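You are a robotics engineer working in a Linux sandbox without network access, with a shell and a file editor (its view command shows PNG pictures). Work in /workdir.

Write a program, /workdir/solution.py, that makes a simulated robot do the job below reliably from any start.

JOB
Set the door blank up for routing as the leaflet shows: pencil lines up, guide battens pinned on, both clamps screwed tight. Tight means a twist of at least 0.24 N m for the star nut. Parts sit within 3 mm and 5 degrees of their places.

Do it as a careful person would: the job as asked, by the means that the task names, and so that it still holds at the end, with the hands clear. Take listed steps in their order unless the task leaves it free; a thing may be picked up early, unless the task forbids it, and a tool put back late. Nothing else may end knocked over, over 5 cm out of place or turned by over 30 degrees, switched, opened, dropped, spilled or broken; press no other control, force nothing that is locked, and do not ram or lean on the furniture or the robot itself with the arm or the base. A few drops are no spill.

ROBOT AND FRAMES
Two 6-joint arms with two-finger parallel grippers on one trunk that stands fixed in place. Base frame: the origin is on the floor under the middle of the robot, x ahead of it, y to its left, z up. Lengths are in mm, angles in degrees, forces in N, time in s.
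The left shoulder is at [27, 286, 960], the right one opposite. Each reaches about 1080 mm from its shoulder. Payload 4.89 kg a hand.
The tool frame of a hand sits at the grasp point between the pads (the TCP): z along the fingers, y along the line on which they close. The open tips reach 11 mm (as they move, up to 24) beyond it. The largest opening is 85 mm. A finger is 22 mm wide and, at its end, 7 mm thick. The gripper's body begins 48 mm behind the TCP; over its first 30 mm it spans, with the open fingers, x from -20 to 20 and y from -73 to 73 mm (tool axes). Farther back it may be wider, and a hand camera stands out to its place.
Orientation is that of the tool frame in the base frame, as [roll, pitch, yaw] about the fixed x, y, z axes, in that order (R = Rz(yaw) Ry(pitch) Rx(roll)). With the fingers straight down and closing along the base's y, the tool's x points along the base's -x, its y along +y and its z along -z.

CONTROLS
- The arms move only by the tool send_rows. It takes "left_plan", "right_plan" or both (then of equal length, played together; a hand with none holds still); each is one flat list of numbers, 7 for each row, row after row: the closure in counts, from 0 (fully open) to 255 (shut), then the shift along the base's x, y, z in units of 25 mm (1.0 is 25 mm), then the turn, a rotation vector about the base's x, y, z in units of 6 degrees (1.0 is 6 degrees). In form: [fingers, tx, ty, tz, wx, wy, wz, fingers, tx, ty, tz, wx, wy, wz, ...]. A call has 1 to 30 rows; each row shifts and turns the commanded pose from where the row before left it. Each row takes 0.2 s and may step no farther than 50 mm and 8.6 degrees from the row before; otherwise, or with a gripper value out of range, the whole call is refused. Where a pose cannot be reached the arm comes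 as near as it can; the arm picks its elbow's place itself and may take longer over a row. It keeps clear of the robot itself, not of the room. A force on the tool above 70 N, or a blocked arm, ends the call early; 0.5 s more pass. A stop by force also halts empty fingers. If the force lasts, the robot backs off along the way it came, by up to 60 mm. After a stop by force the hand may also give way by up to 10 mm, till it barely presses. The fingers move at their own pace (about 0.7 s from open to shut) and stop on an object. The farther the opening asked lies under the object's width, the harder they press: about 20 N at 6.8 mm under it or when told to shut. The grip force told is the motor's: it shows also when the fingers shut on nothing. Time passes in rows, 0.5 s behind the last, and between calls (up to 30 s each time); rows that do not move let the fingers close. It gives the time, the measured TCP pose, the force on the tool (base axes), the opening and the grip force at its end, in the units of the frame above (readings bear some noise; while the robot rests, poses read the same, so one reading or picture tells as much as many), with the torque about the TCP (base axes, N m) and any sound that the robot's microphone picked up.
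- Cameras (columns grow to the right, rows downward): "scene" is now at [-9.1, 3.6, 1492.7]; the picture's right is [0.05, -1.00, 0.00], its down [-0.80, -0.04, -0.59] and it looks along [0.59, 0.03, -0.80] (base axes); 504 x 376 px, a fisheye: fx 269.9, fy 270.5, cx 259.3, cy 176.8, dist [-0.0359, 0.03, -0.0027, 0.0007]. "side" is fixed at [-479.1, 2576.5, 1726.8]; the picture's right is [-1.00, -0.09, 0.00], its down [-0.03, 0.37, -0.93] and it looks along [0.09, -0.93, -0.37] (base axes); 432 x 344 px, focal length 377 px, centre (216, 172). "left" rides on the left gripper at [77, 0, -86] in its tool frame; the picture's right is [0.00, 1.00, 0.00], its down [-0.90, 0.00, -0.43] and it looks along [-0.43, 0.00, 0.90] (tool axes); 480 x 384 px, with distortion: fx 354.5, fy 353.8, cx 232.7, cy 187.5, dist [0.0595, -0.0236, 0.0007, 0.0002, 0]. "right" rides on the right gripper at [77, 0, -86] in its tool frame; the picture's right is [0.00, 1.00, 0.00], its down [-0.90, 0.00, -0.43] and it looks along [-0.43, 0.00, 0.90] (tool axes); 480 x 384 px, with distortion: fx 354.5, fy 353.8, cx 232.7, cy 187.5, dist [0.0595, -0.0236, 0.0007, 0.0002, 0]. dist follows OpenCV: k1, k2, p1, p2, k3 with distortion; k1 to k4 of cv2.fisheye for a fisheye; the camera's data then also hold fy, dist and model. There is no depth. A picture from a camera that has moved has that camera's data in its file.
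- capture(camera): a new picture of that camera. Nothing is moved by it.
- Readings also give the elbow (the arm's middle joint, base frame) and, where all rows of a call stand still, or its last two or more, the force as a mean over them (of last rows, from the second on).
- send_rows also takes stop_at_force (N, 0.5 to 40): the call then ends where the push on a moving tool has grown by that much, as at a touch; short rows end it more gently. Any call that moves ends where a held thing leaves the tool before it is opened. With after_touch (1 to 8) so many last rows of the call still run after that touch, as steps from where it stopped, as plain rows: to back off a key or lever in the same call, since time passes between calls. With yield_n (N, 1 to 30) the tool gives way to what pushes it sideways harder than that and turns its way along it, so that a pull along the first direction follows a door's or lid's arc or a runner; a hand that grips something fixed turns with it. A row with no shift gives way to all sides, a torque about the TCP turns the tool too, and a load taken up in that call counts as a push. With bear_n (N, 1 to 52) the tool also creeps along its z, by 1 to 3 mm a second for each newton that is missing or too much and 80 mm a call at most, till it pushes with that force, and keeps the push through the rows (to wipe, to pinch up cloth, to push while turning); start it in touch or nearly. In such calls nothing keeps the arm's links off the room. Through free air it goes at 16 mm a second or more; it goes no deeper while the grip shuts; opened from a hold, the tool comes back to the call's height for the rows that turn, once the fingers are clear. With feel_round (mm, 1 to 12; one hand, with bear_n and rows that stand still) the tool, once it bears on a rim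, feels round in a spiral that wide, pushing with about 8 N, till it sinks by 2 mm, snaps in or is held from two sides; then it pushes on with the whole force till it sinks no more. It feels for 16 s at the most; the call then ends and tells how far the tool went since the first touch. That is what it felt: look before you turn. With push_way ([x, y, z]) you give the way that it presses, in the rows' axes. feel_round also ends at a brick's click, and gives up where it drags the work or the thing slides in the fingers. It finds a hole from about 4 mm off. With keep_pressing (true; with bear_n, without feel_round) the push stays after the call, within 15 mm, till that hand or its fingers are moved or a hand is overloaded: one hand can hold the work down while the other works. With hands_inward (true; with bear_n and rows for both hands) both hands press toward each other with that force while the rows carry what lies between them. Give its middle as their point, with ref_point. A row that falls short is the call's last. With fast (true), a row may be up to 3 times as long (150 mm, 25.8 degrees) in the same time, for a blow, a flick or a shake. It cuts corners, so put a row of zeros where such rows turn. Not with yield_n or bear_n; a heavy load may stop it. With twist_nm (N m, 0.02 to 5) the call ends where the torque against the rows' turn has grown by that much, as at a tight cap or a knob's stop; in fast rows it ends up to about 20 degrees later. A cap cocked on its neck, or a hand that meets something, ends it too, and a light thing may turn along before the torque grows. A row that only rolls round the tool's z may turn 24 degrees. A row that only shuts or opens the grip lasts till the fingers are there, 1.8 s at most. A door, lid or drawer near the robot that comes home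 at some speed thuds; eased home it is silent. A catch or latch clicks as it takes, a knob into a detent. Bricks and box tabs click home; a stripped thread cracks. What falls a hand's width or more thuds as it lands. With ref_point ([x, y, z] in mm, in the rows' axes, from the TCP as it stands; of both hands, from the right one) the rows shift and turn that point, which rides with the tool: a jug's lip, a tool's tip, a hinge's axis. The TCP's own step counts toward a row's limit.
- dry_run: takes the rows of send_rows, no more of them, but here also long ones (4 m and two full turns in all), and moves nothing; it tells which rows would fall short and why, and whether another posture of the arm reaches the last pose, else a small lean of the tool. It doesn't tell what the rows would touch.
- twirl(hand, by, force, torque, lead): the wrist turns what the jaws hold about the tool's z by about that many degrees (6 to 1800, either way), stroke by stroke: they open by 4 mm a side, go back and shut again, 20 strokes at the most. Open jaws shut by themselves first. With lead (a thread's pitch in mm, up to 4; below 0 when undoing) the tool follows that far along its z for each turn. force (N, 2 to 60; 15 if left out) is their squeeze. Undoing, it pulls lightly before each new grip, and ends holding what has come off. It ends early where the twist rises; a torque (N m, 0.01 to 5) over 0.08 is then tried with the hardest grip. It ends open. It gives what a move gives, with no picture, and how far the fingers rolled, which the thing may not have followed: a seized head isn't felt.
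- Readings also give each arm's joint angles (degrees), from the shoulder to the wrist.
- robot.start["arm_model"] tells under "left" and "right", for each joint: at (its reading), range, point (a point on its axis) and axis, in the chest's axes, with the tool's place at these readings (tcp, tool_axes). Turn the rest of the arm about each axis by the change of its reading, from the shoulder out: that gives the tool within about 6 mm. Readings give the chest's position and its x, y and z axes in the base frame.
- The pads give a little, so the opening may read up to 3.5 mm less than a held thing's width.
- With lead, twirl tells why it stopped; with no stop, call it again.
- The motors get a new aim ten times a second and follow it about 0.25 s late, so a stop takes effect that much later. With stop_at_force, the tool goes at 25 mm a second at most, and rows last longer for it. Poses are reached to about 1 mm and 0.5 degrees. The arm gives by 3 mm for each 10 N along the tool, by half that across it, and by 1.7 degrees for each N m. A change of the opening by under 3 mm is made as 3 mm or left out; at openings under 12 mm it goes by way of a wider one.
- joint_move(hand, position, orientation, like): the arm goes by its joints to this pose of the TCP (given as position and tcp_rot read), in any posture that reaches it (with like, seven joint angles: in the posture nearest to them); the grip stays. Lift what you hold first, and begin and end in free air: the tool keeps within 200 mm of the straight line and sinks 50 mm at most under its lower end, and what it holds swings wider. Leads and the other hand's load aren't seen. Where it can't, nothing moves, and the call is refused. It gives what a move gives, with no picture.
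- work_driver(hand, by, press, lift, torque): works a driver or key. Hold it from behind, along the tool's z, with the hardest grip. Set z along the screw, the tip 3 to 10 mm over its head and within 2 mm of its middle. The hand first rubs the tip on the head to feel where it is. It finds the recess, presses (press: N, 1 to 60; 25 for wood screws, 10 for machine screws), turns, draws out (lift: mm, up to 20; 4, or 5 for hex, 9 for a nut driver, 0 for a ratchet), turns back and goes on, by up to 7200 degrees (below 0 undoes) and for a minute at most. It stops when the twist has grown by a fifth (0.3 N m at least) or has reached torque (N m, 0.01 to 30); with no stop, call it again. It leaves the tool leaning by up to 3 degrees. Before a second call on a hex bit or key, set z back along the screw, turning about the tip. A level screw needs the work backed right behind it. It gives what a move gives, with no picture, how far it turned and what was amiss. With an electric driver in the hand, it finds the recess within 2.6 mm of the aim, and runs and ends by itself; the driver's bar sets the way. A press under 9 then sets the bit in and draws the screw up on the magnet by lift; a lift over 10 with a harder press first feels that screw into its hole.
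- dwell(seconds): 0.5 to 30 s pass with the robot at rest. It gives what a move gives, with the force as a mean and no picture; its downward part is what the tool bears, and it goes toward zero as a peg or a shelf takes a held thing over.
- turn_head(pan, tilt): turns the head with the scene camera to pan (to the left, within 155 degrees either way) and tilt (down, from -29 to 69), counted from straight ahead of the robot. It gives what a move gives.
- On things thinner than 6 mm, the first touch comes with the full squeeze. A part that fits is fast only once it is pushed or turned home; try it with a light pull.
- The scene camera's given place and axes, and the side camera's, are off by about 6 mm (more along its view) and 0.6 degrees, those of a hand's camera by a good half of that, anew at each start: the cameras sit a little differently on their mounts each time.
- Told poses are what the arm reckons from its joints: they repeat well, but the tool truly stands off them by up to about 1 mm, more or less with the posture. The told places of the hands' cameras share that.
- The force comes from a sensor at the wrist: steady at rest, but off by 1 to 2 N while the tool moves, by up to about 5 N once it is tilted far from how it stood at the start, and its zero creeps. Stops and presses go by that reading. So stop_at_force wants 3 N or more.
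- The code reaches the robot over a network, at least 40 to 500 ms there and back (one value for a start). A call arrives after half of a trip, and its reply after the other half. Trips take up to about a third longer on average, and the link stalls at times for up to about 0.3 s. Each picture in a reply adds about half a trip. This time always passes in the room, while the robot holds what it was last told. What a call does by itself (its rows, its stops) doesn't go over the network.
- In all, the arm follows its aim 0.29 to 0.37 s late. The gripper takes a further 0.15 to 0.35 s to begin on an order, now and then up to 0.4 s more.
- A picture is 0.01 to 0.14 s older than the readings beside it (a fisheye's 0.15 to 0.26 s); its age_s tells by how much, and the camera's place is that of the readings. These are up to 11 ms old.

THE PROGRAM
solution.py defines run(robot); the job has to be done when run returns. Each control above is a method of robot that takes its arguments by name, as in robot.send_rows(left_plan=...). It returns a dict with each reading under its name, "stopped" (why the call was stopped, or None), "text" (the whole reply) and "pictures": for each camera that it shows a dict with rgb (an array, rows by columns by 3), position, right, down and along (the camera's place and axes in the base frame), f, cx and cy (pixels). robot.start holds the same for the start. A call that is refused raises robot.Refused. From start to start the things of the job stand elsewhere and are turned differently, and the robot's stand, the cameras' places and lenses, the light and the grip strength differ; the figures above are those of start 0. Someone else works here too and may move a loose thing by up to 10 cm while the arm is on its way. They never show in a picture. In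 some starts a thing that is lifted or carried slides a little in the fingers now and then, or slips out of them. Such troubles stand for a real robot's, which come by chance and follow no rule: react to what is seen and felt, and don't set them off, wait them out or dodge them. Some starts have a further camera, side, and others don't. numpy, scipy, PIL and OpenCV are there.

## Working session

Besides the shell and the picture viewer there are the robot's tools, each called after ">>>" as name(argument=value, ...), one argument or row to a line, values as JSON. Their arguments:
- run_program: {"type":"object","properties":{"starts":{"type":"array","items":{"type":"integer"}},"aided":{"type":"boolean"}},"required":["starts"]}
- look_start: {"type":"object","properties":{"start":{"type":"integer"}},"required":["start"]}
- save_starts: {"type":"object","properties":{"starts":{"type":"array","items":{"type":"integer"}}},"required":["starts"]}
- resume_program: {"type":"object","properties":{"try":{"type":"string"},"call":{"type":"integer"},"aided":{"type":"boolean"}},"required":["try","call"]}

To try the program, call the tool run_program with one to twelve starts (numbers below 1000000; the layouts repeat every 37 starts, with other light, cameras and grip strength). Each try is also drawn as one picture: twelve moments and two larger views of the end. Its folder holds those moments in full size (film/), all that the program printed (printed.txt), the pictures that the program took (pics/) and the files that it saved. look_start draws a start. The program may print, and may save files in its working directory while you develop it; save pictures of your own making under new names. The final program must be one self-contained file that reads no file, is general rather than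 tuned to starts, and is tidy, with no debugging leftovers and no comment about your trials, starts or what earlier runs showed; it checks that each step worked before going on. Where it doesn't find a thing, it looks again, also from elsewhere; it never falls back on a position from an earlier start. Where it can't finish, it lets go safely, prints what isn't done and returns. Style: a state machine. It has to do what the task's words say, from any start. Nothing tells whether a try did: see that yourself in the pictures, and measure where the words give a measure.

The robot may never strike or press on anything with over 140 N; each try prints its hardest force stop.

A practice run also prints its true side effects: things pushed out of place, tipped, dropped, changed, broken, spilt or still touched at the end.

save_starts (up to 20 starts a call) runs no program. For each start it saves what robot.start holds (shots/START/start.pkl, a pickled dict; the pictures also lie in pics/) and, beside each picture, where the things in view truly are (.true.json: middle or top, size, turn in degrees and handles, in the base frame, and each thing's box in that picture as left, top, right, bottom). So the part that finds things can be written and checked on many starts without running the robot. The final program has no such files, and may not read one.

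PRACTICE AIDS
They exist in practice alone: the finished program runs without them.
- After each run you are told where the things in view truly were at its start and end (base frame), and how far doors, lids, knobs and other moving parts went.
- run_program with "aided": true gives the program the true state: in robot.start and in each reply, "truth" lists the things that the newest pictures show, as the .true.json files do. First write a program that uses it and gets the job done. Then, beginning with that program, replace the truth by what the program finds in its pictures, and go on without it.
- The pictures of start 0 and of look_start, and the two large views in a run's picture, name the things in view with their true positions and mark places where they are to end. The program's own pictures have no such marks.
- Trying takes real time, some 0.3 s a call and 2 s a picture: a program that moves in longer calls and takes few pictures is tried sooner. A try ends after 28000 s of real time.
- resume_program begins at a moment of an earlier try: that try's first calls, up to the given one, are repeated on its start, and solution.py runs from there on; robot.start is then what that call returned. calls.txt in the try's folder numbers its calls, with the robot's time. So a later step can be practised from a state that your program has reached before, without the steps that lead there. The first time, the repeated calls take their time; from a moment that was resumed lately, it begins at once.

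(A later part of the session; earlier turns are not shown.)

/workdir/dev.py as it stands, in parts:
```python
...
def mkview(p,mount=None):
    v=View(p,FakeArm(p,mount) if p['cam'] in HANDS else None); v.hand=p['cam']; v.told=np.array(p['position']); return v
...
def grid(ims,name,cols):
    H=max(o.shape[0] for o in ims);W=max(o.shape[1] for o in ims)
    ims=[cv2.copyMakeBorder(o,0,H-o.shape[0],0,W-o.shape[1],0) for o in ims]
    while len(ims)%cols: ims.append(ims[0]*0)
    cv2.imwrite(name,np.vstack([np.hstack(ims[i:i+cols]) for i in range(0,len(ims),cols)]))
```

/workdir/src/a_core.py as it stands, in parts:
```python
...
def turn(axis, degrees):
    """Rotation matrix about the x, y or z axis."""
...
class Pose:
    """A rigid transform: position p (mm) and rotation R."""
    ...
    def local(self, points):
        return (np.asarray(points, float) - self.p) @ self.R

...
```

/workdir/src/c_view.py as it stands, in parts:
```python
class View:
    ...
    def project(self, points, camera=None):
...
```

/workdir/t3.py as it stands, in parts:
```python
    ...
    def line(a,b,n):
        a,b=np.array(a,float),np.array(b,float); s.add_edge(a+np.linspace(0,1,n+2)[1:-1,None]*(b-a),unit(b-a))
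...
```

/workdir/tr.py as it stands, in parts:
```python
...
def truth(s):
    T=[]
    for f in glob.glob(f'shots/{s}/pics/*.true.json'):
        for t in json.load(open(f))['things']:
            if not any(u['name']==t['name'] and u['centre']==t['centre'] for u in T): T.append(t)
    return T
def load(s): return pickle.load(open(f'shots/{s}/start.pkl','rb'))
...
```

```bash
cd /workdir && cat src/c_view.py src/x_exp.py dev.py show.py tr.py
```

```text
class View:
    """A picture with its camera; a hand's picture also knows the tool's pose and the opening."""

    def __init__(self, picture, arm=None):
        self.rgb = picture["rgb"].astype(np.float32)
        self.height, self.width = self.rgb.shape[:2]
        self.K = np.array([[picture["f"], 0, picture["cx"]], [0, picture["fy"], picture["cy"]], [0, 0, 1.0]])
        self.dist = np.array(picture["dist"], float)
        self.fisheye = picture["model"] == "fisheye"
        u, _, vt = np.linalg.svd(np.array([picture["right"], picture["down"], picture["along"]], float).T)
        self.camera = Pose(picture["position"], u @ vt)
        self.hidden = np.zeros((self.height, self.width), np.uint8)
        self.tone = cv2.GaussianBlur(np.log(self.rgb + 20.0), (0, 0), 0.6)
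        self.level = cv2.GaussianBlur(self.rgb, (0, 0), 0.6)
        self.arm = arm
        if arm is not None:
            self.tool = Pose(arm.pose.p, self.camera.R @ MOUNT.R.T)
            self.opening = arm.opening
            self.remount(arm.mount)

    def remount(self, mount):
        self.camera = self.tool * mount
        self.hidden[:] = 0
        for side in (-1, 1):
            for piece in finger_pieces(self.opening):
                outline = self.project(self.tool(piece * [1, side, 1]))
                cv2.fillConvexPoly(self.hidden, cv2.convexHull(outline.round().astype(np.int32)), 1)
        self.hidden = cv2.dilate(self.hidden, np.ones((7, 7), np.uint8))

    def project(self, points, camera=None):
        q = (camera or self.camera).local(points)
        x, y, z, k = q[..., 0], q[..., 1], q[..., 2], self.dist
        if self.fisheye:
            r = np.hypot(x, y) + 1e-9
            t = np.arctan2(r, z)
            gain = t * np.polyval([k[3], k[2], k[1], k[0], 1.0], t * t) / r
            a, b = x * gain, y * gain
        else:
            x, y = x / np.maximum(z, 1.0), y / np.maximum(z, 1.0)
            r2 = np.minimum(x * x + y * y, 1.2)
            gain = 1 + r2 * (k[0] + r2 * (k[1] + r2 * k[4]))
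            a = x * gain + 2 * k[2] * x * y + k[3] * (r2 + 2 * np.minimum(x * x, 1.2))
            b = y * gain + 2 * k[3] * x * y + k[2] * (r2 + 2 * np.minimum(y * y, 1.2))
        return np.clip(np.stack([a * self.K[0, 0] + self.K[0, 2], b * self.K[1, 1] + self.K[1, 2]], -1), -3e3, 3e3)

    def on_level(self, pixels, z):
        """Where the rays through these pixels meet the height z."""
        pixels = np.asarray(pixels, float).reshape(-1, 1, 2)
        undo = cv2.fisheye.undistortPoints if self.fisheye else cv2.undistortPoints
        rays = np.c_[undo(pixels, self.K, self.dist).reshape(-1, 2), np.ones(len(pixels))] @ self.camera.R.T
        return self.camera.p + rays * ((z - self.camera.p[2]) / np.minimum(rays[:, 2], -1e-3))[:, None]

    def inside(self, pixels, margin=2):
        u, v = pixels[..., 0], pixels[..., 1]
        return (u > margin) & (v > margin) & (u < self.width - 1 - margin) & (v < self.height - 1 - margin)

    def shows(self, pixels, margin=2):
        ok = self.inside(pixels, margin)
        at = np.where(ok[..., None], pixels, 0).round().astype(int)
        return ok & (self.hidden[at[..., 1], at[..., 0]] == 0)


def sample(image, pixels):
    grid = np.asarray(pixels, np.float32).reshape(len(pixels), -1, 2)
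    values = cv2.remap(image, grid[..., 0], grid[..., 1], cv2.INTER_LINEAR, borderMode=cv2.BORDER_REPLICATE)
    return values.reshape(pixels.shape[:-1] + image.shape[2:])


FINGER_PROFILE = ((0.0, 11.0, 7.5), (9.0, 11.0, 8.5), (20.0, 11.0, 15.0), (37.0, 14.0, 23.0), (52.0, 20.0, 31.0),
                  (75.0, 20.0, 31.0))


def finger_pieces(opening):
    """Convex pieces of the finger on the tool's +y side; the profile gives height, half width and thickness."""
    tip = tip_reach(opening)
    rims = [[(x, opening / 2 + y, tip - up) for x in (-half, half) for y in (0, thick)]
            for up, half, thick in FINGER_PROFILE]
    return [np.array(a + b) for a, b in zip(rims, rims[1:])]


class Shape:
    """A part's model: solid boxes for hiding and collisions, and the edges that pictures show."""

    def __init__(self):
        self.boxes, self.rods = [], []
        self.points, self.tangents = np.zeros((0, 3)), np.zeros((0, 3))

    def add_edge(self, points, tangents):
        self.points = np.vstack([self.points, points])
        self.tangents = np.vstack([self.tangents, np.broadcast_to(tangents, points.shape)])

    def line(self, a, b, spacing=2.0):
        a, b = np.array(a, float), np.array(b, float)
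        count = max(2, int(np.linalg.norm(b - a) / spacing))
        self.add_edge(a + np.linspace(0, 1, count + 2)[1:-1, None] * (b - a), unit(b - a))

    def outline(self, corners, z, spacing=2.0):
        for a, b in zip(corners, corners[1:] + corners[:1]):
            self.line((*a, z), (*b, z), spacing)

    def ring(self, x, y, z, radius, count=16):
        t = np.arange(count) * 2 * np.pi / count
        self.add_edge(np.c_[x + radius * np.cos(t), y + radius * np.sin(t), np.full(count, z)],
                      np.c_[-np.sin(t), np.cos(t), np.zeros(count)])

    def solid(self, xs, ys, zs):
        bounds = np.sort([xs, ys, zs], axis=1).astype(float)
        self.boxes.append((bounds.mean(1), (bounds[:, 1] - bounds[:, 0]) / 2))

    def edges(self, eye):
        """Edge points and tangents as seen from eye, with the outlines of upright rods."""
        points, tangents = [self.points], [self.tangents]
        for x, y, z0, z1, radius in self.rods:
            towards = unit(np.array([eye[0] - x, eye[1] - y, 0.0]))
            sine = radius / max(np.hypot(eye[0] - x, eye[1] - y), radius * 1.01)
            for side in (-1, 1):
                rim = radius * (sine * towards + side * np.sqrt(1 - sine ** 2) * np.cross(UP, towards))
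                heights = np.arange(z0, z1, 1.0)
                points.append(np.array([x, y, 0.0]) + rim + heights[:, None] * UP)
                tangents.append(np.tile(UP, (len(heights), 1)))
        return np.vstack(points), np.vstack(tangents)


def rectangle(half_x, half_y):
    return [(-half_x, -half_y), (half_x, -half_y), (half_x, half_y), (-half_x, half_y)]


def screened(points, eye, shape, pose, grow):
    """Which points the shape's boxes, grown by so much, hide from the eye."""
    points, eye = pose.local(points), pose.local(eye)
    ray = eye - points
    ray[np.abs(ray) < 1e-9] = 1e-9
    hidden = np.zeros(len(points), bool)
    for centre, half in shape.boxes:
        a, b = (centre - half - grow - points) / ray, (centre + half + grow - points) / ray
        near, far = np.minimum(a, b).max(1), np.maximum(a, b).min(1)
        hidden |= (near < far) & (far > 0) & (near < 1)
    return hidden


class Trace:
    """The visible edge points of a shape in a view, with the picture's contrast across each of them."""

    STEP = 0.5

    def __init__(self, view, shape, pose, others=(), reach=4.0):
        eye = view.camera.p
        points, tangents = shape.edges(pose.local(eye))
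        placed = pose(points)
        pixels = view.project(placed)
        along = view.project(pose(points + tangents)) - pixels
        length = np.linalg.norm(along, axis=1)
        scale = view.K[0, 0] / np.linalg.norm(placed - eye, axis=1)
        keep = view.shows(pixels) & (length > 0.25 * scale) & ~screened(placed, eye, shape, pose, -0.15)
        for other, where in others:
            keep[keep] = ~screened(placed[keep], eye, other, where, -0.15)
        self.view, self.points, self.pixels = view, points[keep], pixels[keep]
        self.count = int(keep.sum())
        along = along[keep] / length[keep, None]
        self.normals = along[:, ::-1] * [1, -1]
        self.offsets = np.arange(-reach - 1, reach + 1.01, self.STEP)
        if self.count == 0:
            self.contrast = self.slope = np.zeros((0, len(self.offsets)))
            return
        grid = self.pixels[:, None] + self.offsets[:, None] * self.normals[:, None]
        self.contrast, self.slope = (
            np.linalg.norm(np.gradient(sum(sample(image, grid + t * along[:, None]) for t in (-1.2, 0, 1.2)) / 3,
                                       self.STEP, axis=1), axis=2) * view.inside(grid, 0)
            for image in (view.tone, view.level))

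    def peaks(self, expected, width):
        """For each point the offset of the clearest edge near the expected one, and its weight."""
        c, s, rows = self.contrast, self.slope, np.arange(self.count)
        peak = (s[:, 1:-1] >= s[:, :-2]) & (s[:, 1:-1] > s[:, 2:])
        clear = c[:, 1:-1] / (c[:, 1:-1] + 0.12)
        merit = peak * clear * np.exp(-0.5 * ((self.offsets[1:-1] - expected[:, None]) / width) ** 2)
        best = merit.argmax(1) + 1
        a, b, d = s[rows, best - 1], s[rows, best], s[rows, best + 1]
        found = self.offsets[best] + self.STEP * np.clip(0.5 * (a - d) / np.minimum(a - 2 * b + d, -1e-6), -0.5, 0.5)
        return found, np.clip((c[rows, best] - 0.02) / 0.08, 0, 1) * (merit.max(1) > 0)

    def shift(self, pose, camera=None):
        """How far across the edges the points move in the picture when the shape stands at pose."""
        return ((self.view.project(pose(self.points), camera) - self.pixels) * self.normals).sum(1)


def nudged(pose, change):
    """The pose shifted (mm) and turned (degrees) in its own axes."""
    return pose * Pose(change[:3], from_rotvec(change[3:6]))


def settle_edges(traces, shifts, spread, widths):
    """Robust least squares over parameters with prior spreads; shifts(x) gives each trace's edge shifts."""
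    spread = np.asarray(spread, float)
    free = np.flatnonzero(spread > 0)
    x = np.zeros(len(spread))
    base = np.concatenate(shifts(x))
    jacobian = np.stack([(np.concatenate(shifts(np.eye(len(x))[i] * 0.05)) - base) / 0.05 for i in free], 1)
    for width in widths:
        expected = shifts(x)
        found, weight = (np.concatenate(v) for v in zip(*[t.peaks(e, 1.5 * width) for t, e in zip(traces, expected)]))
        miss = found - np.concatenate(expected)
        for _ in range(2):
            w = weight / (1 + (miss / width) ** 2) ** 2 / 0.6 ** 2
            normal = jacobian.T @ (jacobian * w[:, None]) + np.diag(spread[free] ** -2.0)
            step = np.linalg.solve(normal, jacobian.T @ (w * miss) - x[free] / spread[free] ** 2)
            x[free] += step
            miss = miss - jacobian @ step
    doubt = np.zeros(len(x))
    doubt[free] = np.sqrt(np.diag(np.linalg.inv(normal)))
    return x, weight * (np.abs(miss) < 1.0), miss, doubt

import pickle
SHOTS=[]
def shot(a,tag=''):
    r=a.robot.capture(camera=a.hand); p=dict(r['pictures'][a.hand]); p['tag']=tag; p['cam']=a.hand
    p['tcp']=(a.pose.p,a.pose.R); p['aim']=(a.aim.p,a.aim.R); p['opening']=a.opening; p['truth']=r.get('truth'); SHOTS.append(p)
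    print(len(SHOTS)-1,tag,a.hand,'aim',a.aim,'err',(a.pose.p-a.aim.p).round(2),to_rotvec(a.pose.R@a.aim.R.T).round(2),'cam',a.pose.local(p['position']).round(2),a.opening,a.force,a.torque)
    return p
def save(): pickle.dump(SHOTS,open('shots.pkl','wb'))
def viewpose(target,dist,yaw,tilt):
    T=hand_pose(0,0,0,yaw,tilt); C=T*MOUNT
    d=C.R@unit(np.array([0,-0.15,1]))
    return T.moved(np.array(target)-dist*d-C.p)
import pickle,glob
for _f in sorted(glob.glob('src/[a-e]_*.py')): exec(compile(open(_f).read(),_f,'exec'))
np.set_printoptions(precision=2,suppress=True,linewidth=170)
class FakeArm:
    def __init__(s,p,mount=None): s.pose=Pose(*p['tcp']); s.opening=p.get('opening',85.2); s.mount=mount or MOUNT; s.hand=p['cam']
def mkview(p,mount=None):
    v=View(p,FakeArm(p,mount) if p['cam'] in HANDS else None); v.hand=p['cam']; v.told=np.array(p['position']); return v
def overlay(v,items,f=3,others=(),mask=False):
    im=cv2.resize(v.rgb.astype(np.uint8)[:,:,::-1],None,fx=f,fy=f,interpolation=cv2.INTER_CUBIC)
    if mask:
        cs,_=cv2.findContours(cv2.resize(v.hidden,None,fx=f,fy=f,interpolation=0),0,2); cv2.drawContours(im,cs,-1,(255,0,255),1)
    for sh,pose in items:
        t=Trace(v,sh,pose,others)
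        for u in t.pixels: cv2.circle(im,tuple(((u+.5)*f-.5).round().astype(int)),1,(0,255,0),-1)
    return im[::-1,::-1].copy() if v.arm is not None else im
def grid(ims,name,cols):
    H=max(o.shape[0] for o in ims);W=max(o.shape[1] for o in ims)
    ims=[cv2.copyMakeBorder(o,0,H-o.shape[0],0,W-o.shape[1],0) for o in ims]
    while len(ims)%cols: ims.append(ims[0]*0)
    cv2.imwrite(name,np.vstack([np.hstack(ims[i:i+cols]) for i in range(0,len(ims),cols)]))
import pickle,sys,cv2,numpy as np
def sheet(ims,name,cols=3,f=1.0,flip=True):
    out=[]
    for i,im in ims:
        im=im[:,:,::-1]
        if flip: im=im[::-1,::-1]
        im=cv2.resize(im,None,fx=f,fy=f,interpolation=cv2.INTER_CUBIC); cv2.putText(im,str(i),(5,20),0,0.6,(0,255,255),2); out.append(im)
    H=max(o.shape[0] for o in out);W=max(o.shape[1] for o in out)
    out=[cv2.copyMakeBorder(o,0,H-o.shape[0],0,W-o.shape[1],0) for o in out]
    while len(out)%cols: out.append(out[0]*0)
    cv2.imwrite(name,np.vstack([np.hstack(out[i:i+cols]) for i in range(0,len(out),cols)]))
if __name__=='__main__':
    S=pickle.load(open(sys.argv[1]+'/shots.pkl','rb')); idx=eval(sys.argv[2]); 
    sheet([(i,S[i]['rgb']) for i in idx],sys.argv[3],int(sys.argv[4]),float(sys.argv[5]))
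import json,glob,pickle,numpy as np
def truth(s):
    T=[]
    for f in glob.glob(f'shots/{s}/pics/*.true.json'):
        for t in json.load(open(f))['things']:
            if not any(u['name']==t['name'] and u['centre']==t['centre'] for u in T): T.append(t)
    return T
def load(s): return pickle.load(open(f'shots/{s}/start.pkl','rb'))
if __name__=='__main__':
    from collections import defaultdict
    D=defaultdict(list)
    for s in range(37):
        try: d=load(s)
        except: continue
        print(s,d['left_position'],d['left_tcp_rot'],d['right_position'],d['right_tcp_rot'],d['head pan, tilt'],list(d['pictures']),d['chest position'],len(truth(s)))
        for t in truth(s): D[t['name']].append((s,*t['centre'],t['yaw'],t['tilt'],*t['size']))
    for k,v in D.items():
        v=np.array(v); print(k,len(v),v.min(0)[1:],v.max(0)[1:])
    for k in ['door blank','guide pin block']:
        print(k)
        for r in D[k]: print(r)
```

View /workdir/start0/pics/000_scene.png

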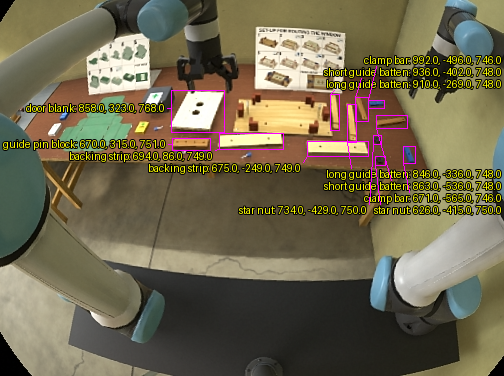

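```bash
cd /workdir && python3 show.py runs/005_start0 "range(0,9)" v/a.png 3 1.0 && cat exp3.py && cat t4.py && cat t5.py | head -80
```

```text
def run(robot):
    np.set_printoptions(suppress=True)
    L,R=Arm(robot,'left'),Arm(robot,'right')
    def other(tag):
        p=shot(R,tag); p['other']=(L.pose.p,L.pose.R,L.opening)
    L.go(hand_pose(620,60,980,0),rest=2)
    R.go(viewpose((620,60,1010),260,90,55),rest=2); print(posture('right',R.aim)[:2])
    other('side')
    L.set_opening(24); other('side')
    L.go(hand_pose(620,60,980,-90),rest=2); other('front')
    L.set_opening(85); other('front')
    L.set_opening(24)
    R.go(viewpose((620,60,965),170,90,60),rest=2); other('front near')
    L.go(hand_pose(620,60,980,0),rest=2); other('side near')
    L.go(hand_pose(500,400,1100,0))
    R.go(hand_pose(700,-300,950)); 
    for d in (0.1,0.2,0.3,0.5,1,-0.2,-0.2,-0.3,-1,2,-0.3):
        p0=R.pose.p; R.send([R.aim.moved([d,d,d])]); p1=R.pose.p; R.send([R.aim]); print(d,(p1-p0).round(2),(R.pose.p-p0).round(2),(R.pose.p-R.aim.p).round(2))
    for d in (0.05,0.1,0.2,-0.1,-0.3):
        p0=R.pose; R.send([Pose(R.aim.p,turn('z',d)@R.aim.R)]*2); print(d,to_rotvec(R.pose.R@p0.R.T).round(2))
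    for g in ((750,-250,900),(800,-350,850),(700,-300,950))*2:
        R.aim=R.pose; R.go(hand_pose(*g),rest=0); a=R.pose.p-R.aim.p; R.send([R.aim]); print(a.round(2),(R.pose.p-R.aim.p).round(2))
    R.set_opening(36); R.aim=R.pose
    R.go(hand_pose(936,-402,830,0,10)); R.aim=R.pose; R.go(hand_pose(936,-402,768,0,10),step=10)
    for w in (22,17,12,5,1,0):
        R.set_opening(w); print(w,R.counts,R.opening,R.reply['right_grasp_force'],R.force)
    shot(R,'held'); R.go(hand_pose(936,-402,810,0,10)); shot(R,'held'); print(R.force)
    R.go(hand_pose(936,-402,769,0,10),step=10); R.set_opening(36); R.go(hand_pose(900,-402,860,0,10)); shot(R,'after')
    save()
exec(open('t3.py').read().split("if __name__")[0])
import sys
idx=[0,1,2,3,4,5,6,7,8,9,10,11,12,13,24,25,26,27,28,29,31,33]
V=[mkview(S[i]) for i in idx]
D.update(bx=103,by=197,lx=62,ly=100,hx=20,ft=0.,fw=11.,fi=0.,fo=7.,dh=10)
keys=list(D)
def fingers(d,w):
    s=Shape(); tip=tip_reach(w)+d['ft']; fw=d['fw']
    def line(a,b,n):
        a,b=np.array(a,float),np.array(b,float); s.add_edge(a+np.linspace(0,1,n+2)[1:-1,None]*(b-a),unit(b-a))
    for b in(-1,1):
        yi=b*(w/2+d['fi']); yo=b*(w/2+d['fo'])
        line((fw,yi,tip),(fw,yo,tip),10)
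        if w>50: line((-fw+3,yi,tip),(fw-3,yi,tip),20)
        if w>20: line((-fw,yi,tip-4),(-fw,yi,tip-25),20)
        line((fw,yo,tip),(fw,yo,tip-5),6)
    return s
mount={h:MOUNT for h in HANDS}; jp={h:flat(840,-40,755) for h in HANDS}
pv=np.zeros((len(V),6))
USECAM=len(sys.argv)>1
if USECAM:
    for v in V: v.tool=Pose(v.told-v.tool.R@MOUNT.p,v.tool.R)
tool0=[v.tool for v in V]
for it,(reach,widths) in enumerate(((12,(6,4,3)),(8,(3,2,2)),(4,(2,1,1)),(3,(1,.7,.5)),(3,(1,.7,.5)))):
    tr=[];meta=[]
    for k,v in enumerate(V):
        v.tool=nudged(tool0[k],pv[k]); v.remount(mount[v.hand]); sh=jig(D); t=Trace(v,sh,jp[v.hand],reach=reach)
        allp=sh.edges(jp[v.hand].local(v.camera.p))[0]; sel=[np.flatnonzero((allp==p).all(1))[0] for p in t.points]; tr.append(t); meta.append((k,'j',sel))
        v.hidden[:]=0; sh=fingers(D,v.opening); t=Trace(v,sh,v.tool,reach=reach); sel=[np.flatnonzero((sh.points==p).all(1))[0] for p in t.points]; tr.append(t); meta.append((k,'f',sel))
    n=len(keys)
    cache={}
    def shifts(x):
        key=x[:n].tobytes()
        d={k:D[k]+x[i] for i,k in enumerate(keys)}
        if key not in cache: cache.clear(); cache[key]=(jig(d),{w:fingers(d,w) for w in set(v.opening for v in V)})
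        J,F=cache[key]; out=[]
        for t,(k,kind,sel) in zip(tr,meta):
            v=V[k]; o=n+12*HANDS.index(v.hand); tool=nudged(v.tool,x[n+24+6*k:n+30+6*k]); cam=tool*nudged(mount[v.hand],x[o:o+6])
            if kind=='j':
                pose=nudged(jp[v.hand],x[o+6:o+12]); t.points=J.edges(jp[v.hand].local(v.camera.p))[0][sel]
            else: pose=tool; t.points=F[v.opening].points[sel]
            out.append(t.shift(pose,cam))
        return out
    sp=np.r_[[3 if k not in('ft','fw','fi','fo') else .3 for k in keys],[3,3,3,.5,.5,.5,3,3,3,0.01,0.01,.5]*2,[.02,.02,.02,.003,.003,.003]*len(V)]
    x,w,miss,doubt=settle_edges(tr,shifts,sp,widths)
    for i,k in enumerate(keys): D[k]+=x[i]
    for i,h in enumerate(HANDS): o=n+12*i; mount[h]=nudged(mount[h],x[o:o+6]); jp[h]=nudged(jp[h],x[o+6:o+12])
    pv+=x[n+24:].reshape(-1,6)
    print(it,w.mean(),np.sqrt((w*miss**2).sum()/w.sum()))
print({k:round(float(v),2) for k,v in D.items()}); print(jp)
for h in HANDS: print(h,mount[h].p-MOUNT.p,to_rotvec(mount[h].R@MOUNT.R.T))
print(pv*[1,1,1,10,10,10])
for k,v in enumerate(V): v.tool=nudged(tool0[k],pv[k]); v.remount(mount[v.hand]); v.hidden[:]=0
grid([overlay(V[k],[(jig(D),jp[V[k].hand]),(fingers(D,V[k].opening),V[k].tool)],2) for k in (0,4,14,10)],'v/a.png',2)
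pickle.dump((D,{h:(m.p,m.R) for h,m in mount.items()}),open('cal0.pkl','wb'))
exec(open('dev.py').read())
import sys
S=pickle.load(open('runs/004_start0/shots.pkl','rb'))
_,M=pickle.load(open('cal0.pkl','rb')); M={h:Pose(*m) for h,m in M.items()}
V={i:mkview(S[i],M[S[i]['cam']]) for i in list(range(14,24))+list(range(35,43))}
class Sh(Shape):
    def line(s,a,b,n=10):
        a,b=np.array(a,float),np.array(b,float); s.add_edge(a+np.linspace(0,1,n+2)[1:-1,None]*(b-a),unit(b-a))
    def outline(s,c,z,n=20):
        for a,b in zip(c,c[1:]+c[:1]): s.line((*a,z),(*b,z),n)
def strip(g):
    s=Sh(); s.outline(rectangle(g.l,g.w),18,40); [s.ring(a*g.hx,0,18,g.r) for a in(-1,1)]; return s
def longb(g):
    s=Sh(); s.outline(rectangle(g.m,g.w),16,30)
    for a in(-1,1):
        s.ring(a*g.hx,0,g.z,g.r); s.line((a*g.l,-g.w,g.z),(a*g.l,g.w,g.z)); [s.line((a*g.l,b*g.w,g.z),(a*g.m,b*g.w,g.z)) for b in(-1,1)]
    s.solid((-g.m,g.m),(-g.w,g.w),(0,16)); return s
def shortb(g):
    s=Sh(); s.outline(rectangle(g.l,g.w),16,30); [s.ring(a*g.hx,0,16,g.r) for a in(-1,1)]; return s
def bar(g):
    s=Sh(); s.outline(rectangle(g.l,g.w),12,20); s.ring(0,0,12,g.r); return s
def door(g):
    s=Sh(); s.outline(rectangle(g.l,g.w),12,60)
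    for a in(-1,1):
        s.ring(a*g.fx,0,12,g.fr,40); [s.ring(a*g.hx,b*g.hy,12,g.r) for b in(-1,1)]
    return s
def fit(fn,D,pose,views,name):
    keys=list(D); mk=lambda d: fn(type('o',(),d))
    for reach,widths in ((10,(5,3,2)),(5,(2,1,1)),(3,(1,.7,.5))):
        sh=mk(D); tr=[Trace(V[i],sh,pose,reach=reach) for i in views]; tr=[t for t in tr if t.count]
        sel=[[np.flatnonzero((sh.points==p).all(1))[0] for p in t.points] for t in tr]
        def shifts(x):
            s=mk({k:D[k]+x[6+i] for i,k in enumerate(keys)}); out=[]
            for t,q in zip(tr,sel): t.points=s.points[q]; out.append(t.shift(nudged(pose,x)))
            return out
        x,w,miss,doubt=settle_edges(tr,shifts,[3,3,.3,0,0,2]+[2]*len(keys),widths); pose=nudged(pose,x)
        for i,k in enumerate(keys): D[k]+=x[6+i]
    print(name,pose,{k:round(float(v),2) for k,v in D.items()},w.mean(),np.sqrt((w*miss**2).sum()/w.sum()))
fit(strip,dict(l=119,w=28,hx=70,r=4.8),flat(675,-249,740,-87),[20,21,18,19],'strip')
fit(longb,dict(l=120,m=95.5,w=12,hx=108,r=3.5,z=8),flat(846,-336,740,-6),[14,15,16,17,18,19,20],'long')
fit(shortb,dict(l=85,w=12,hx=73,r=3.5),flat(936,-402,740,0),[14,15,16,17],'short')
fit(bar,dict(l=40,w=12,r=4.7),flat(671,-565,740,2),[22,23],'bar')
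fit(door,dict(l=120,w=85,fx=30,fr=17.5,hx=108,hy=73,r=3.5),flat(858,323,762,-5),[35,36,40,41,42],'door')
def ortho(v,x,y,z,half,res):
    a=np.arange(half,-half,-res); X,Y=np.meshgrid(x+a,y+a,indexing='ij'); uv=v.project(np.stack([X,Y,X*0+z],-1)).astype(np.float32)
    return cv2.remap(v.rgb.astype(np.uint8),uv[...,0],uv[...,1],cv2.INTER_CUBIC)[:,:,::-1]
g=lambda im:(255*(im/255.)**.5).astype(np.uint8)
grid([g(ortho(V[18],734,-429,758,30,.1)),g(ortho(V[19],734,-429,758,30,.1)),ortho(V[37],627,273,746,30,.1),ortho(V[38],627,343,746,30,.1),ortho(V[40],858,323,774,90,.3),ortho(V[35],858,323,774,150,.5)],'v/a.png',3)
```

View /workdir/v/a.png

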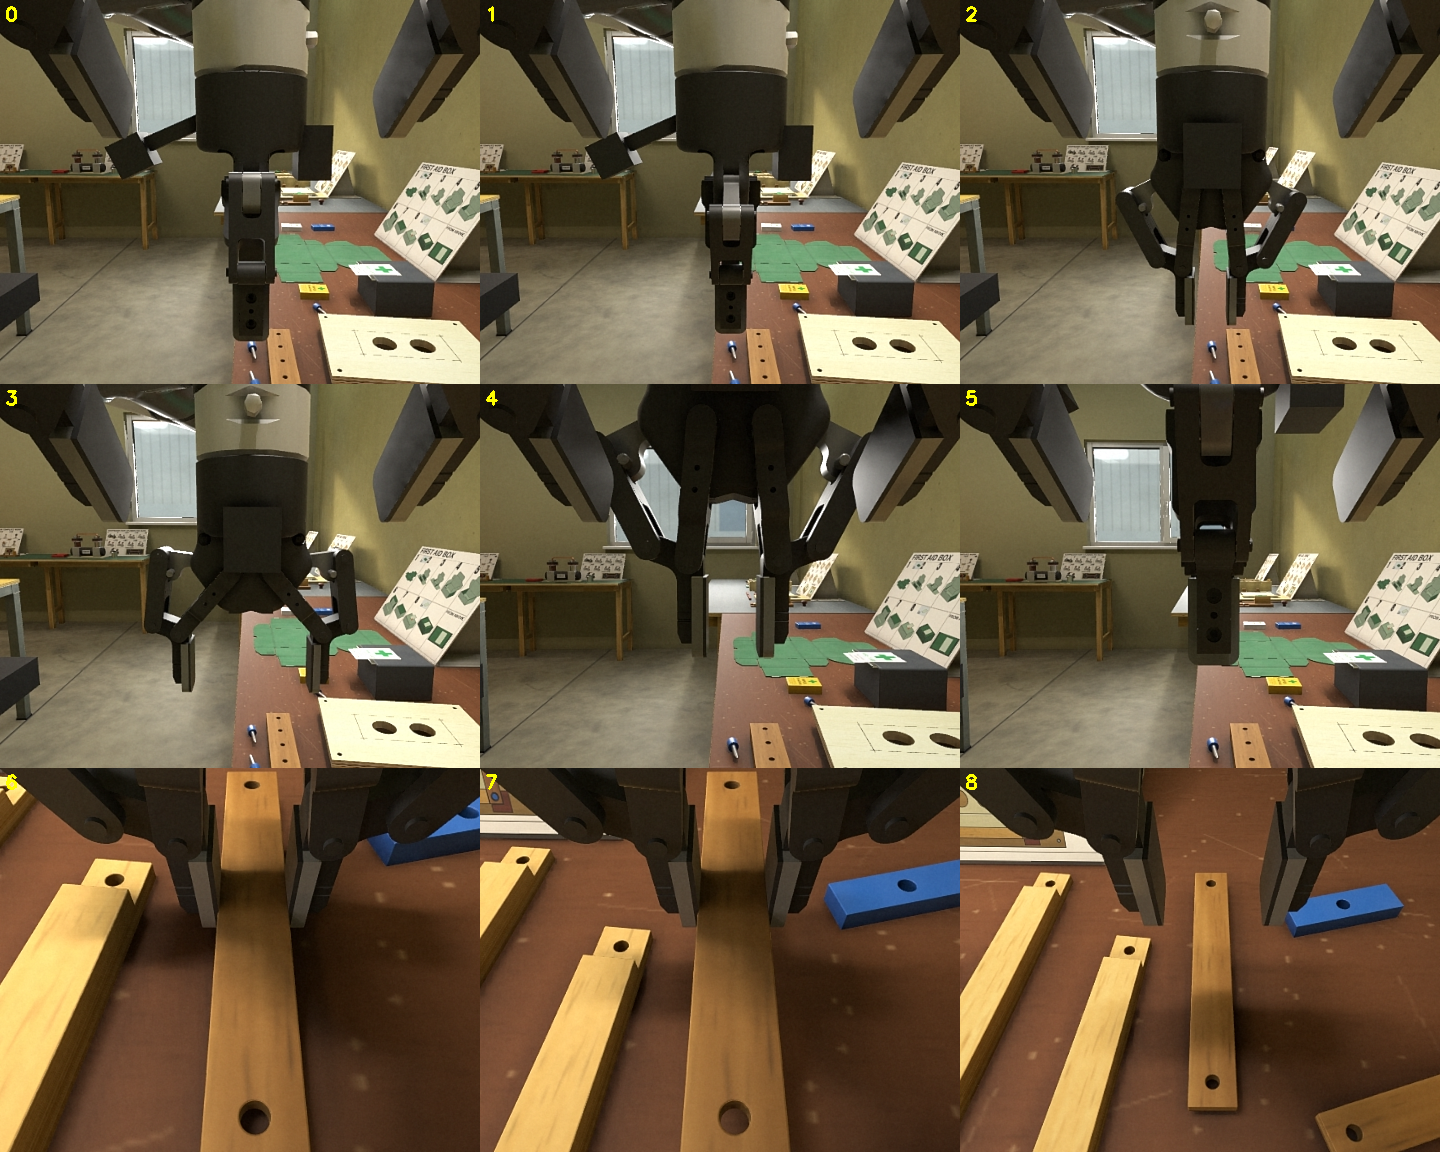

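```bash
cd /workdir && cat t3.py; cat > t8.py <<'EOF'
exec(open('dev.py').read())
S=pickle.load(open('runs/005_start0/shots.pkl','rb'))
_,M=pickle.load(open('cal0.pkl','rb')); M={h:Pose(*m) for h,m in M.items()}
def rect(i,ax,off,res=0.3):
    v=mkview(S[i],M['right']); T=Pose(*S[i]['other'][:2])
    a=np.arange(-110,110,res); z=np.arange(-200,40,res); Z,A=np.meshgrid(z,a,indexing='ij')
    eye=T.local(v.camera.p); o=off*np.sign(eye[1-ax])
    P=np.stack([A,A*0+o,Z] if ax==0 else [A*0+o,A,Z],-1)
    uv=v.project(T(P)).astype(np.float32); im=cv2.remap(v.rgb.astype(np.uint8),uv[...,0],uv[...,1],cv2.INTER_CUBIC)[:,:,::-1]
    im=(255*(im/255.)**.5).astype(np.uint8).copy()
    for k in range(-100,101,20):
        x=int((k+110)/res); cv2.line(im,(x,0),(x,2000),(0,255,255),1); cv2.putText(im,str(k),(x,12),0,.4,(0,0,255),1)
    for k in range(-200,41,20):
        x=int((k+200)/res); cv2.line(im,(0,x),(2000,x),(0,255,255),1); cv2.putText(im,str(k),(0,x),0,.4,(0,0,255),1)
    print(i,eye,S[i]['other'][2])
    return im
grid([rect(1,0,0),rect(2,1,8),rect(3,1,8),rect(4,1,8)],'v/a.png',2)
EOF
python3 t8.py
```

```text
exec(open('dev.py').read())
S=pickle.load(open('runs/004_start0/shots.pkl','rb'))
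D=dict(bx=105,by=200,ix=86,iy=121,th=14,lx=62,ly=96,sh=40,hy0=166,hy1=186,hx=22,hh=46,sy=148,sr=4,st=74,dx=57,dy=72,dr=4,dh=10,cx=88,cy=183,cr=4.5)
def jig(d):
    s=Shape(); g=type('o',(),d)
    def line(a,b,n):
        a,b=np.array(a,float),np.array(b,float); s.add_edge(a+np.linspace(0,1,n+2)[1:-1,None]*(b-a),unit(b-a))
    def outl(c,z,n):
        for a,b in zip(c,c[1:]+c[:1]): line((*a,z),(*b,z),n)
    s.solid((-g.bx,g.bx),(-g.by,g.by),(-15,0)); outl(rectangle(g.bx,g.by),0,60)
    for b in(-1,1):
        for a in (-1,1):
            ox,oy=g.ix+g.th,g.iy+g.th
            c=[(a*x,b*y) for x,y in((g.ix,g.iy),(g.lx,g.iy),(g.lx,oy),(ox,oy),(ox,g.ly),(g.ix,g.ly))]
            outl(c,g.sh,10); outl(c,0,10)
            for p in c: line((*p,0),(*p,g.sh),12)
            s.solid((a*g.lx,a*ox),(b*g.iy,b*oy),(0,g.sh)); s.solid((a*g.ix,a*ox),(b*g.ly,b*oy),(0,g.sh))
            s.ring(a*g.cx,b*g.cy,0,g.cr); s.ring(a*g.dx,b*g.dy,0,g.dr); s.ring(a*g.dx,b*g.dy,g.dh,g.dr-1)
            s.solid((a*g.dx-3,a*g.dx+3),(b*g.dy-3,b*g.dy+3),(0,g.dh))
        c=[(-g.hx,b*g.hy0),(g.hx,b*g.hy0),(g.hx,b*g.hy1),(-g.hx,b*g.hy1)]; outl(c,g.hh,12); outl(c,0,12)
        for p in c: line((*p,0),(*p,g.hh),12)
        s.solid((-g.hx,g.hx),(b*g.hy0,b*g.hy1),(0,g.hh))
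        s.rods.append((0,b*g.sy,5,68,g.sr)); s.ring(0,b*g.sy,g.st,g.sr-0.8)
    return s
if __name__=='__main__':
    V=[mkview(S[i]) for i in (0,3,24,26,10,12)]
    grid([overlay(v,[(jig(D),flat(840,-40,755))],2 if 0 else 1.35,mask=True) for v in V],'v/a.png',3)
1 [   1.7  -250.04 -111.21] 23.6
2 [-250.14   -2.42 -111.21] 23.6
3 [-250.14   -2.42 -111.21] 85.2
4 [-168.77   -2.85  -23.2 ] 24.0
```

View /workdir/v/a.png

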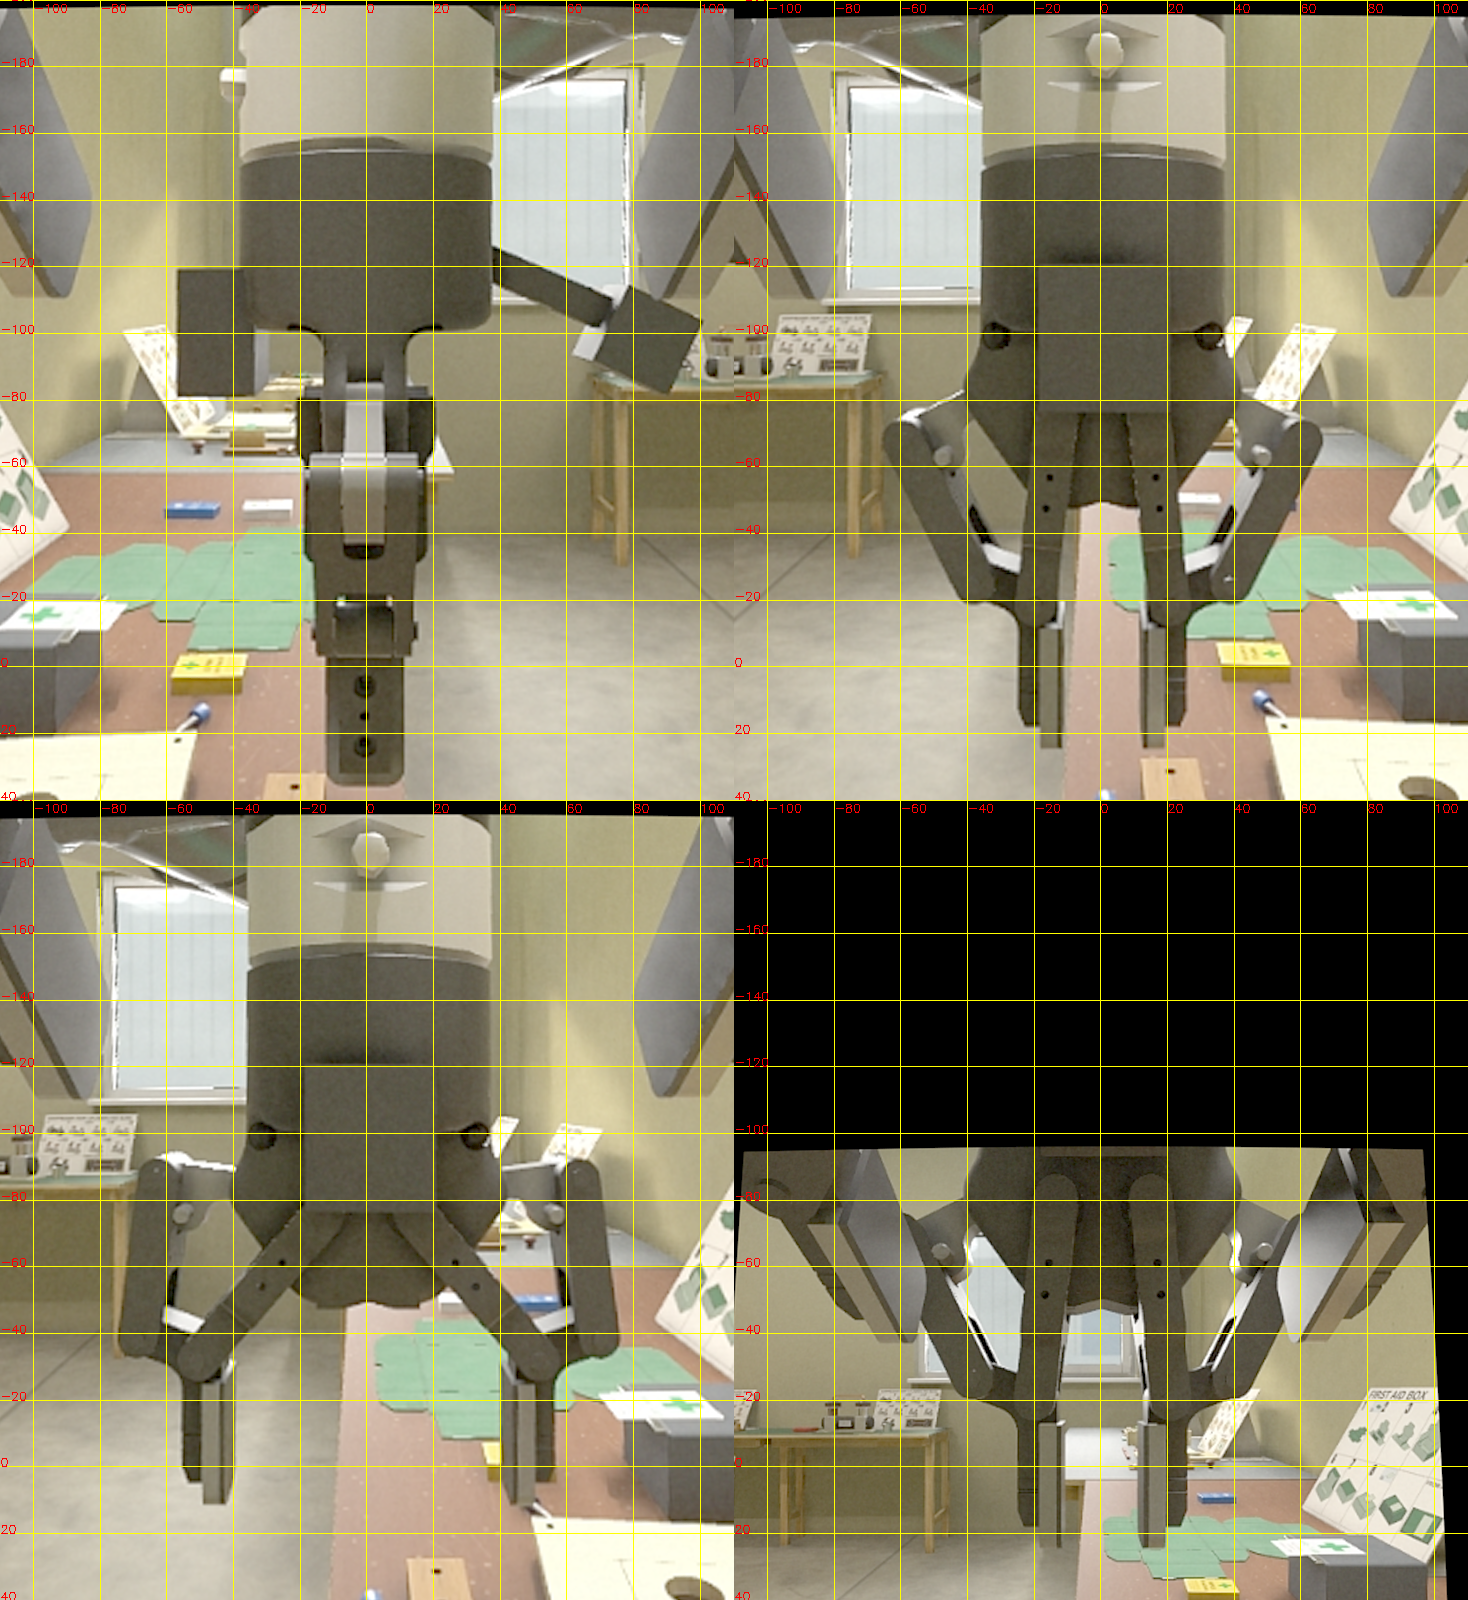

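```bash
cd /workdir && cat > t9.py <<'EOF'
exec(open('dev.py').read())
from tr import *
d=load(0)
for j in d['arm_model']['right']['joints'] if isinstance(d['arm_model']['right'],dict) and 'joints' in d['arm_model']['right'] else d['arm_model']['right']: print(j)
T=truth(0)
for t in T: print({k:v for k,v in t.items() if k not in('box',)})
EOF
python3 t9.py; cat t6.py | head -60
```

```text
at
range
point
axis
slides
tcp
tool_axes
{'name': 'door blank', 'centre': [858.0, 323.0, 768.0], 'size': [240.0, 170.0, 12.0], 'yaw': -5.0, 'tilt': 0, 'foot_top_z': [762.0, 774.0]}
{'name': 'guide pin', 'centre': [765.0, 483.0, 747.0], 'size': [14.0, 14.0, 40.0], 'yaw': -157.0, 'tilt': 90, 'foot_top_z': [740.0, 754.0]}
{'name': 'guide pin', 'centre': [627.0, 273.0, 747.0], 'size': [14.0, 14.0, 40.0], 'yaw': 13.0, 'tilt': 90, 'foot_top_z': [740.0, 754.0]}
{'name': 'guide pin', 'centre': [620.0, 96.0, 747.0], 'size': [14.0, 14.0, 40.0], 'yaw': 32.0, 'tilt': 90, 'foot_top_z': [740.0, 754.0]}
{'name': 'guide pin', 'centre': [627.0, 343.0, 747.0], 'size': [14.0, 14.0, 40.0], 'yaw': -170.0, 'tilt': 90, 'foot_top_z': [740.0, 754.0]}
{'name': 'backing strip', 'centre': [694.0, 86.0, 749.0], 'size': [238.0, 56.0, 18.0], 'yaw': -84.0, 'tilt': 0, 'foot_top_z': [740.0, 758.0]}
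{'name': 'long guide batten', 'centre': [910.0, -269.0, 748.0], 'size': [240.0, 24.0, 16.0], 'yaw': -5.0, 'tilt': 0, 'foot_top_z': [740.0, 756.0]}
{'name': 'short guide batten', 'centre': [936.0, -402.0, 748.0], 'size': [24.0, 170.0, 16.0], 'yaw': -90.0, 'tilt': 0, 'foot_top_z': [740.0, 756.0]}
{'name': 'clamp bar', 'centre': [992.0, -496.0, 746.0], 'size': [80.0, 24.0, 12.0], 'yaw': 104.0, 'tilt': 0, 'foot_top_z': [740.0, 752.0]}
{'name': 'backing strip', 'centre': [675.0, -249.0, 749.0], 'size': [238.0, 56.0, 18.0], 'yaw': -87.0, 'tilt': 0, 'foot_top_z': [740.0, 758.0]}
{'name': 'long guide batten', 'centre': [846.0, -336.0, 748.0], 'size': [240.0, 24.0, 16.0], 'yaw': -6.0, 'tilt': 0, 'foot_top_z': [740.0, 756.0]}
{'name': 'short guide batten', 'centre': [863.0, -536.0, 748.0], 'size': [24.0, 170.0, 16.0], 'yaw': -163.0, 'tilt': 0, 'foot_top_z': [740.0, 756.0]}
{'name': 'clamp bar', 'centre': [671.0, -565.0, 746.0], 'size': [80.0, 24.0, 12.0], 'yaw': -178.0, 'tilt': 0, 'foot_top_z': [740.0, 752.0]}
{'name': 'star nut', 'centre': [626.0, -415.0, 750.0], 'size': [35.0, 35.0, 20.0], 'yaw': -157.0, 'tilt': 0, 'foot_top_z': [740.0, 760.0]}
{'name': 'star nut', 'centre': [734.0, -429.0, 750.0], 'size': [35.0, 35.0, 20.0], 'yaw': -133.0, 'tilt': 0, 'foot_top_z': [740.0, 760.0]}
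{'name': 'guide pin block', 'centre': [670.0, 315.0, 751.0], 'size': [140.0, 40.0, 22.0], 'yaw': -90.0, 'tilt': 0, 'foot_top_z': [740.0, 762.0]}
from tr import *; from show import sheet
ims=[]
for s in (3,5,6,7,9,12,13,19,22,25,28,36):
    d=load(s); ims+=[(s,d['pictures']['left']['rgb']),(s,d['pictures']['right']['rgb'])]
sheet(ims,'v/a.png',6,0.68)
```

```bash
cd /workdir && cat > t9.py <<'EOF'
exec(open('dev.py').read())
from tr import *
d=load(0)
print(d['arm_model']['right']['range'], d['arm_model']['left']['range'])
# top-down maps of all layouts
def draw(s):
    im=np.full((300,660,3),(40,60,100),np.uint8)
    P=lambda x,y:(int((660-y)/2),int((1160-x)/2))
    for t in truth(s):
        c=t['centre']; sz=t['size']; R=turn('z',t['yaw'])
        if t['name']=='guide pin':
            a=np.array(c)+R@[0,-20,0]; b=np.array(c)+R@[0,20,0]; cv2.line(im,P(*a[:2]),P(*b[:2]),(255,255,255),2); h=np.array(c)+R@[0,-13,0]; cv2.circle(im,P(*h[:2]),4,(255,100,0),-1); continue
        q=[P(*(np.array(c)+R@[a*sz[0]/2,b*sz[1]/2,0])[:2]) for a,b in((-1,-1),(1,-1),(1,1),(-1,1))]
        col={'door blank':(220,240,240),'backing strip':(150,220,240),'long guide batten':(90,200,240),'short guide batten':(40,120,200),'clamp bar':(220,100,20),'star nut':(20,20,20),'guide pin block':(60,100,160)}.get(t['name'],(0,255,0))
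        cv2.fillConvexPoly(im,np.array(q),col)
    cv2.putText(im,str(s),(5,20),0,.6,(0,255,255),2)
    for y in (-600,-500,0): cv2.line(im,P(1160,y),P(560,y),(128,128,128),1)
    for x in (596,1000): cv2.line(im,P(x,660),P(x,-660),(128,128,128),1)
    return im
grid([draw(s) for s in range(18)],'v/a.png',3)
grid([draw(s) for s in range(18,37)],'v/b.png',3)
EOF
python3 t9.py
```

```text
[[-170.0, 170.0], [-95.0, 112.0], [0.0, 0.0], [2.0, 164.0], [-66.0, 273.0], [-170.0, 170.0], [-175.0, 175.0]] [[-170.0, 170.0], [-95.0, 112.0], [0.0, 0.0], [2.0, 164.0], [-66.0, 273.0], [-170.0, 170.0], [-175.0, 175.0]]
```

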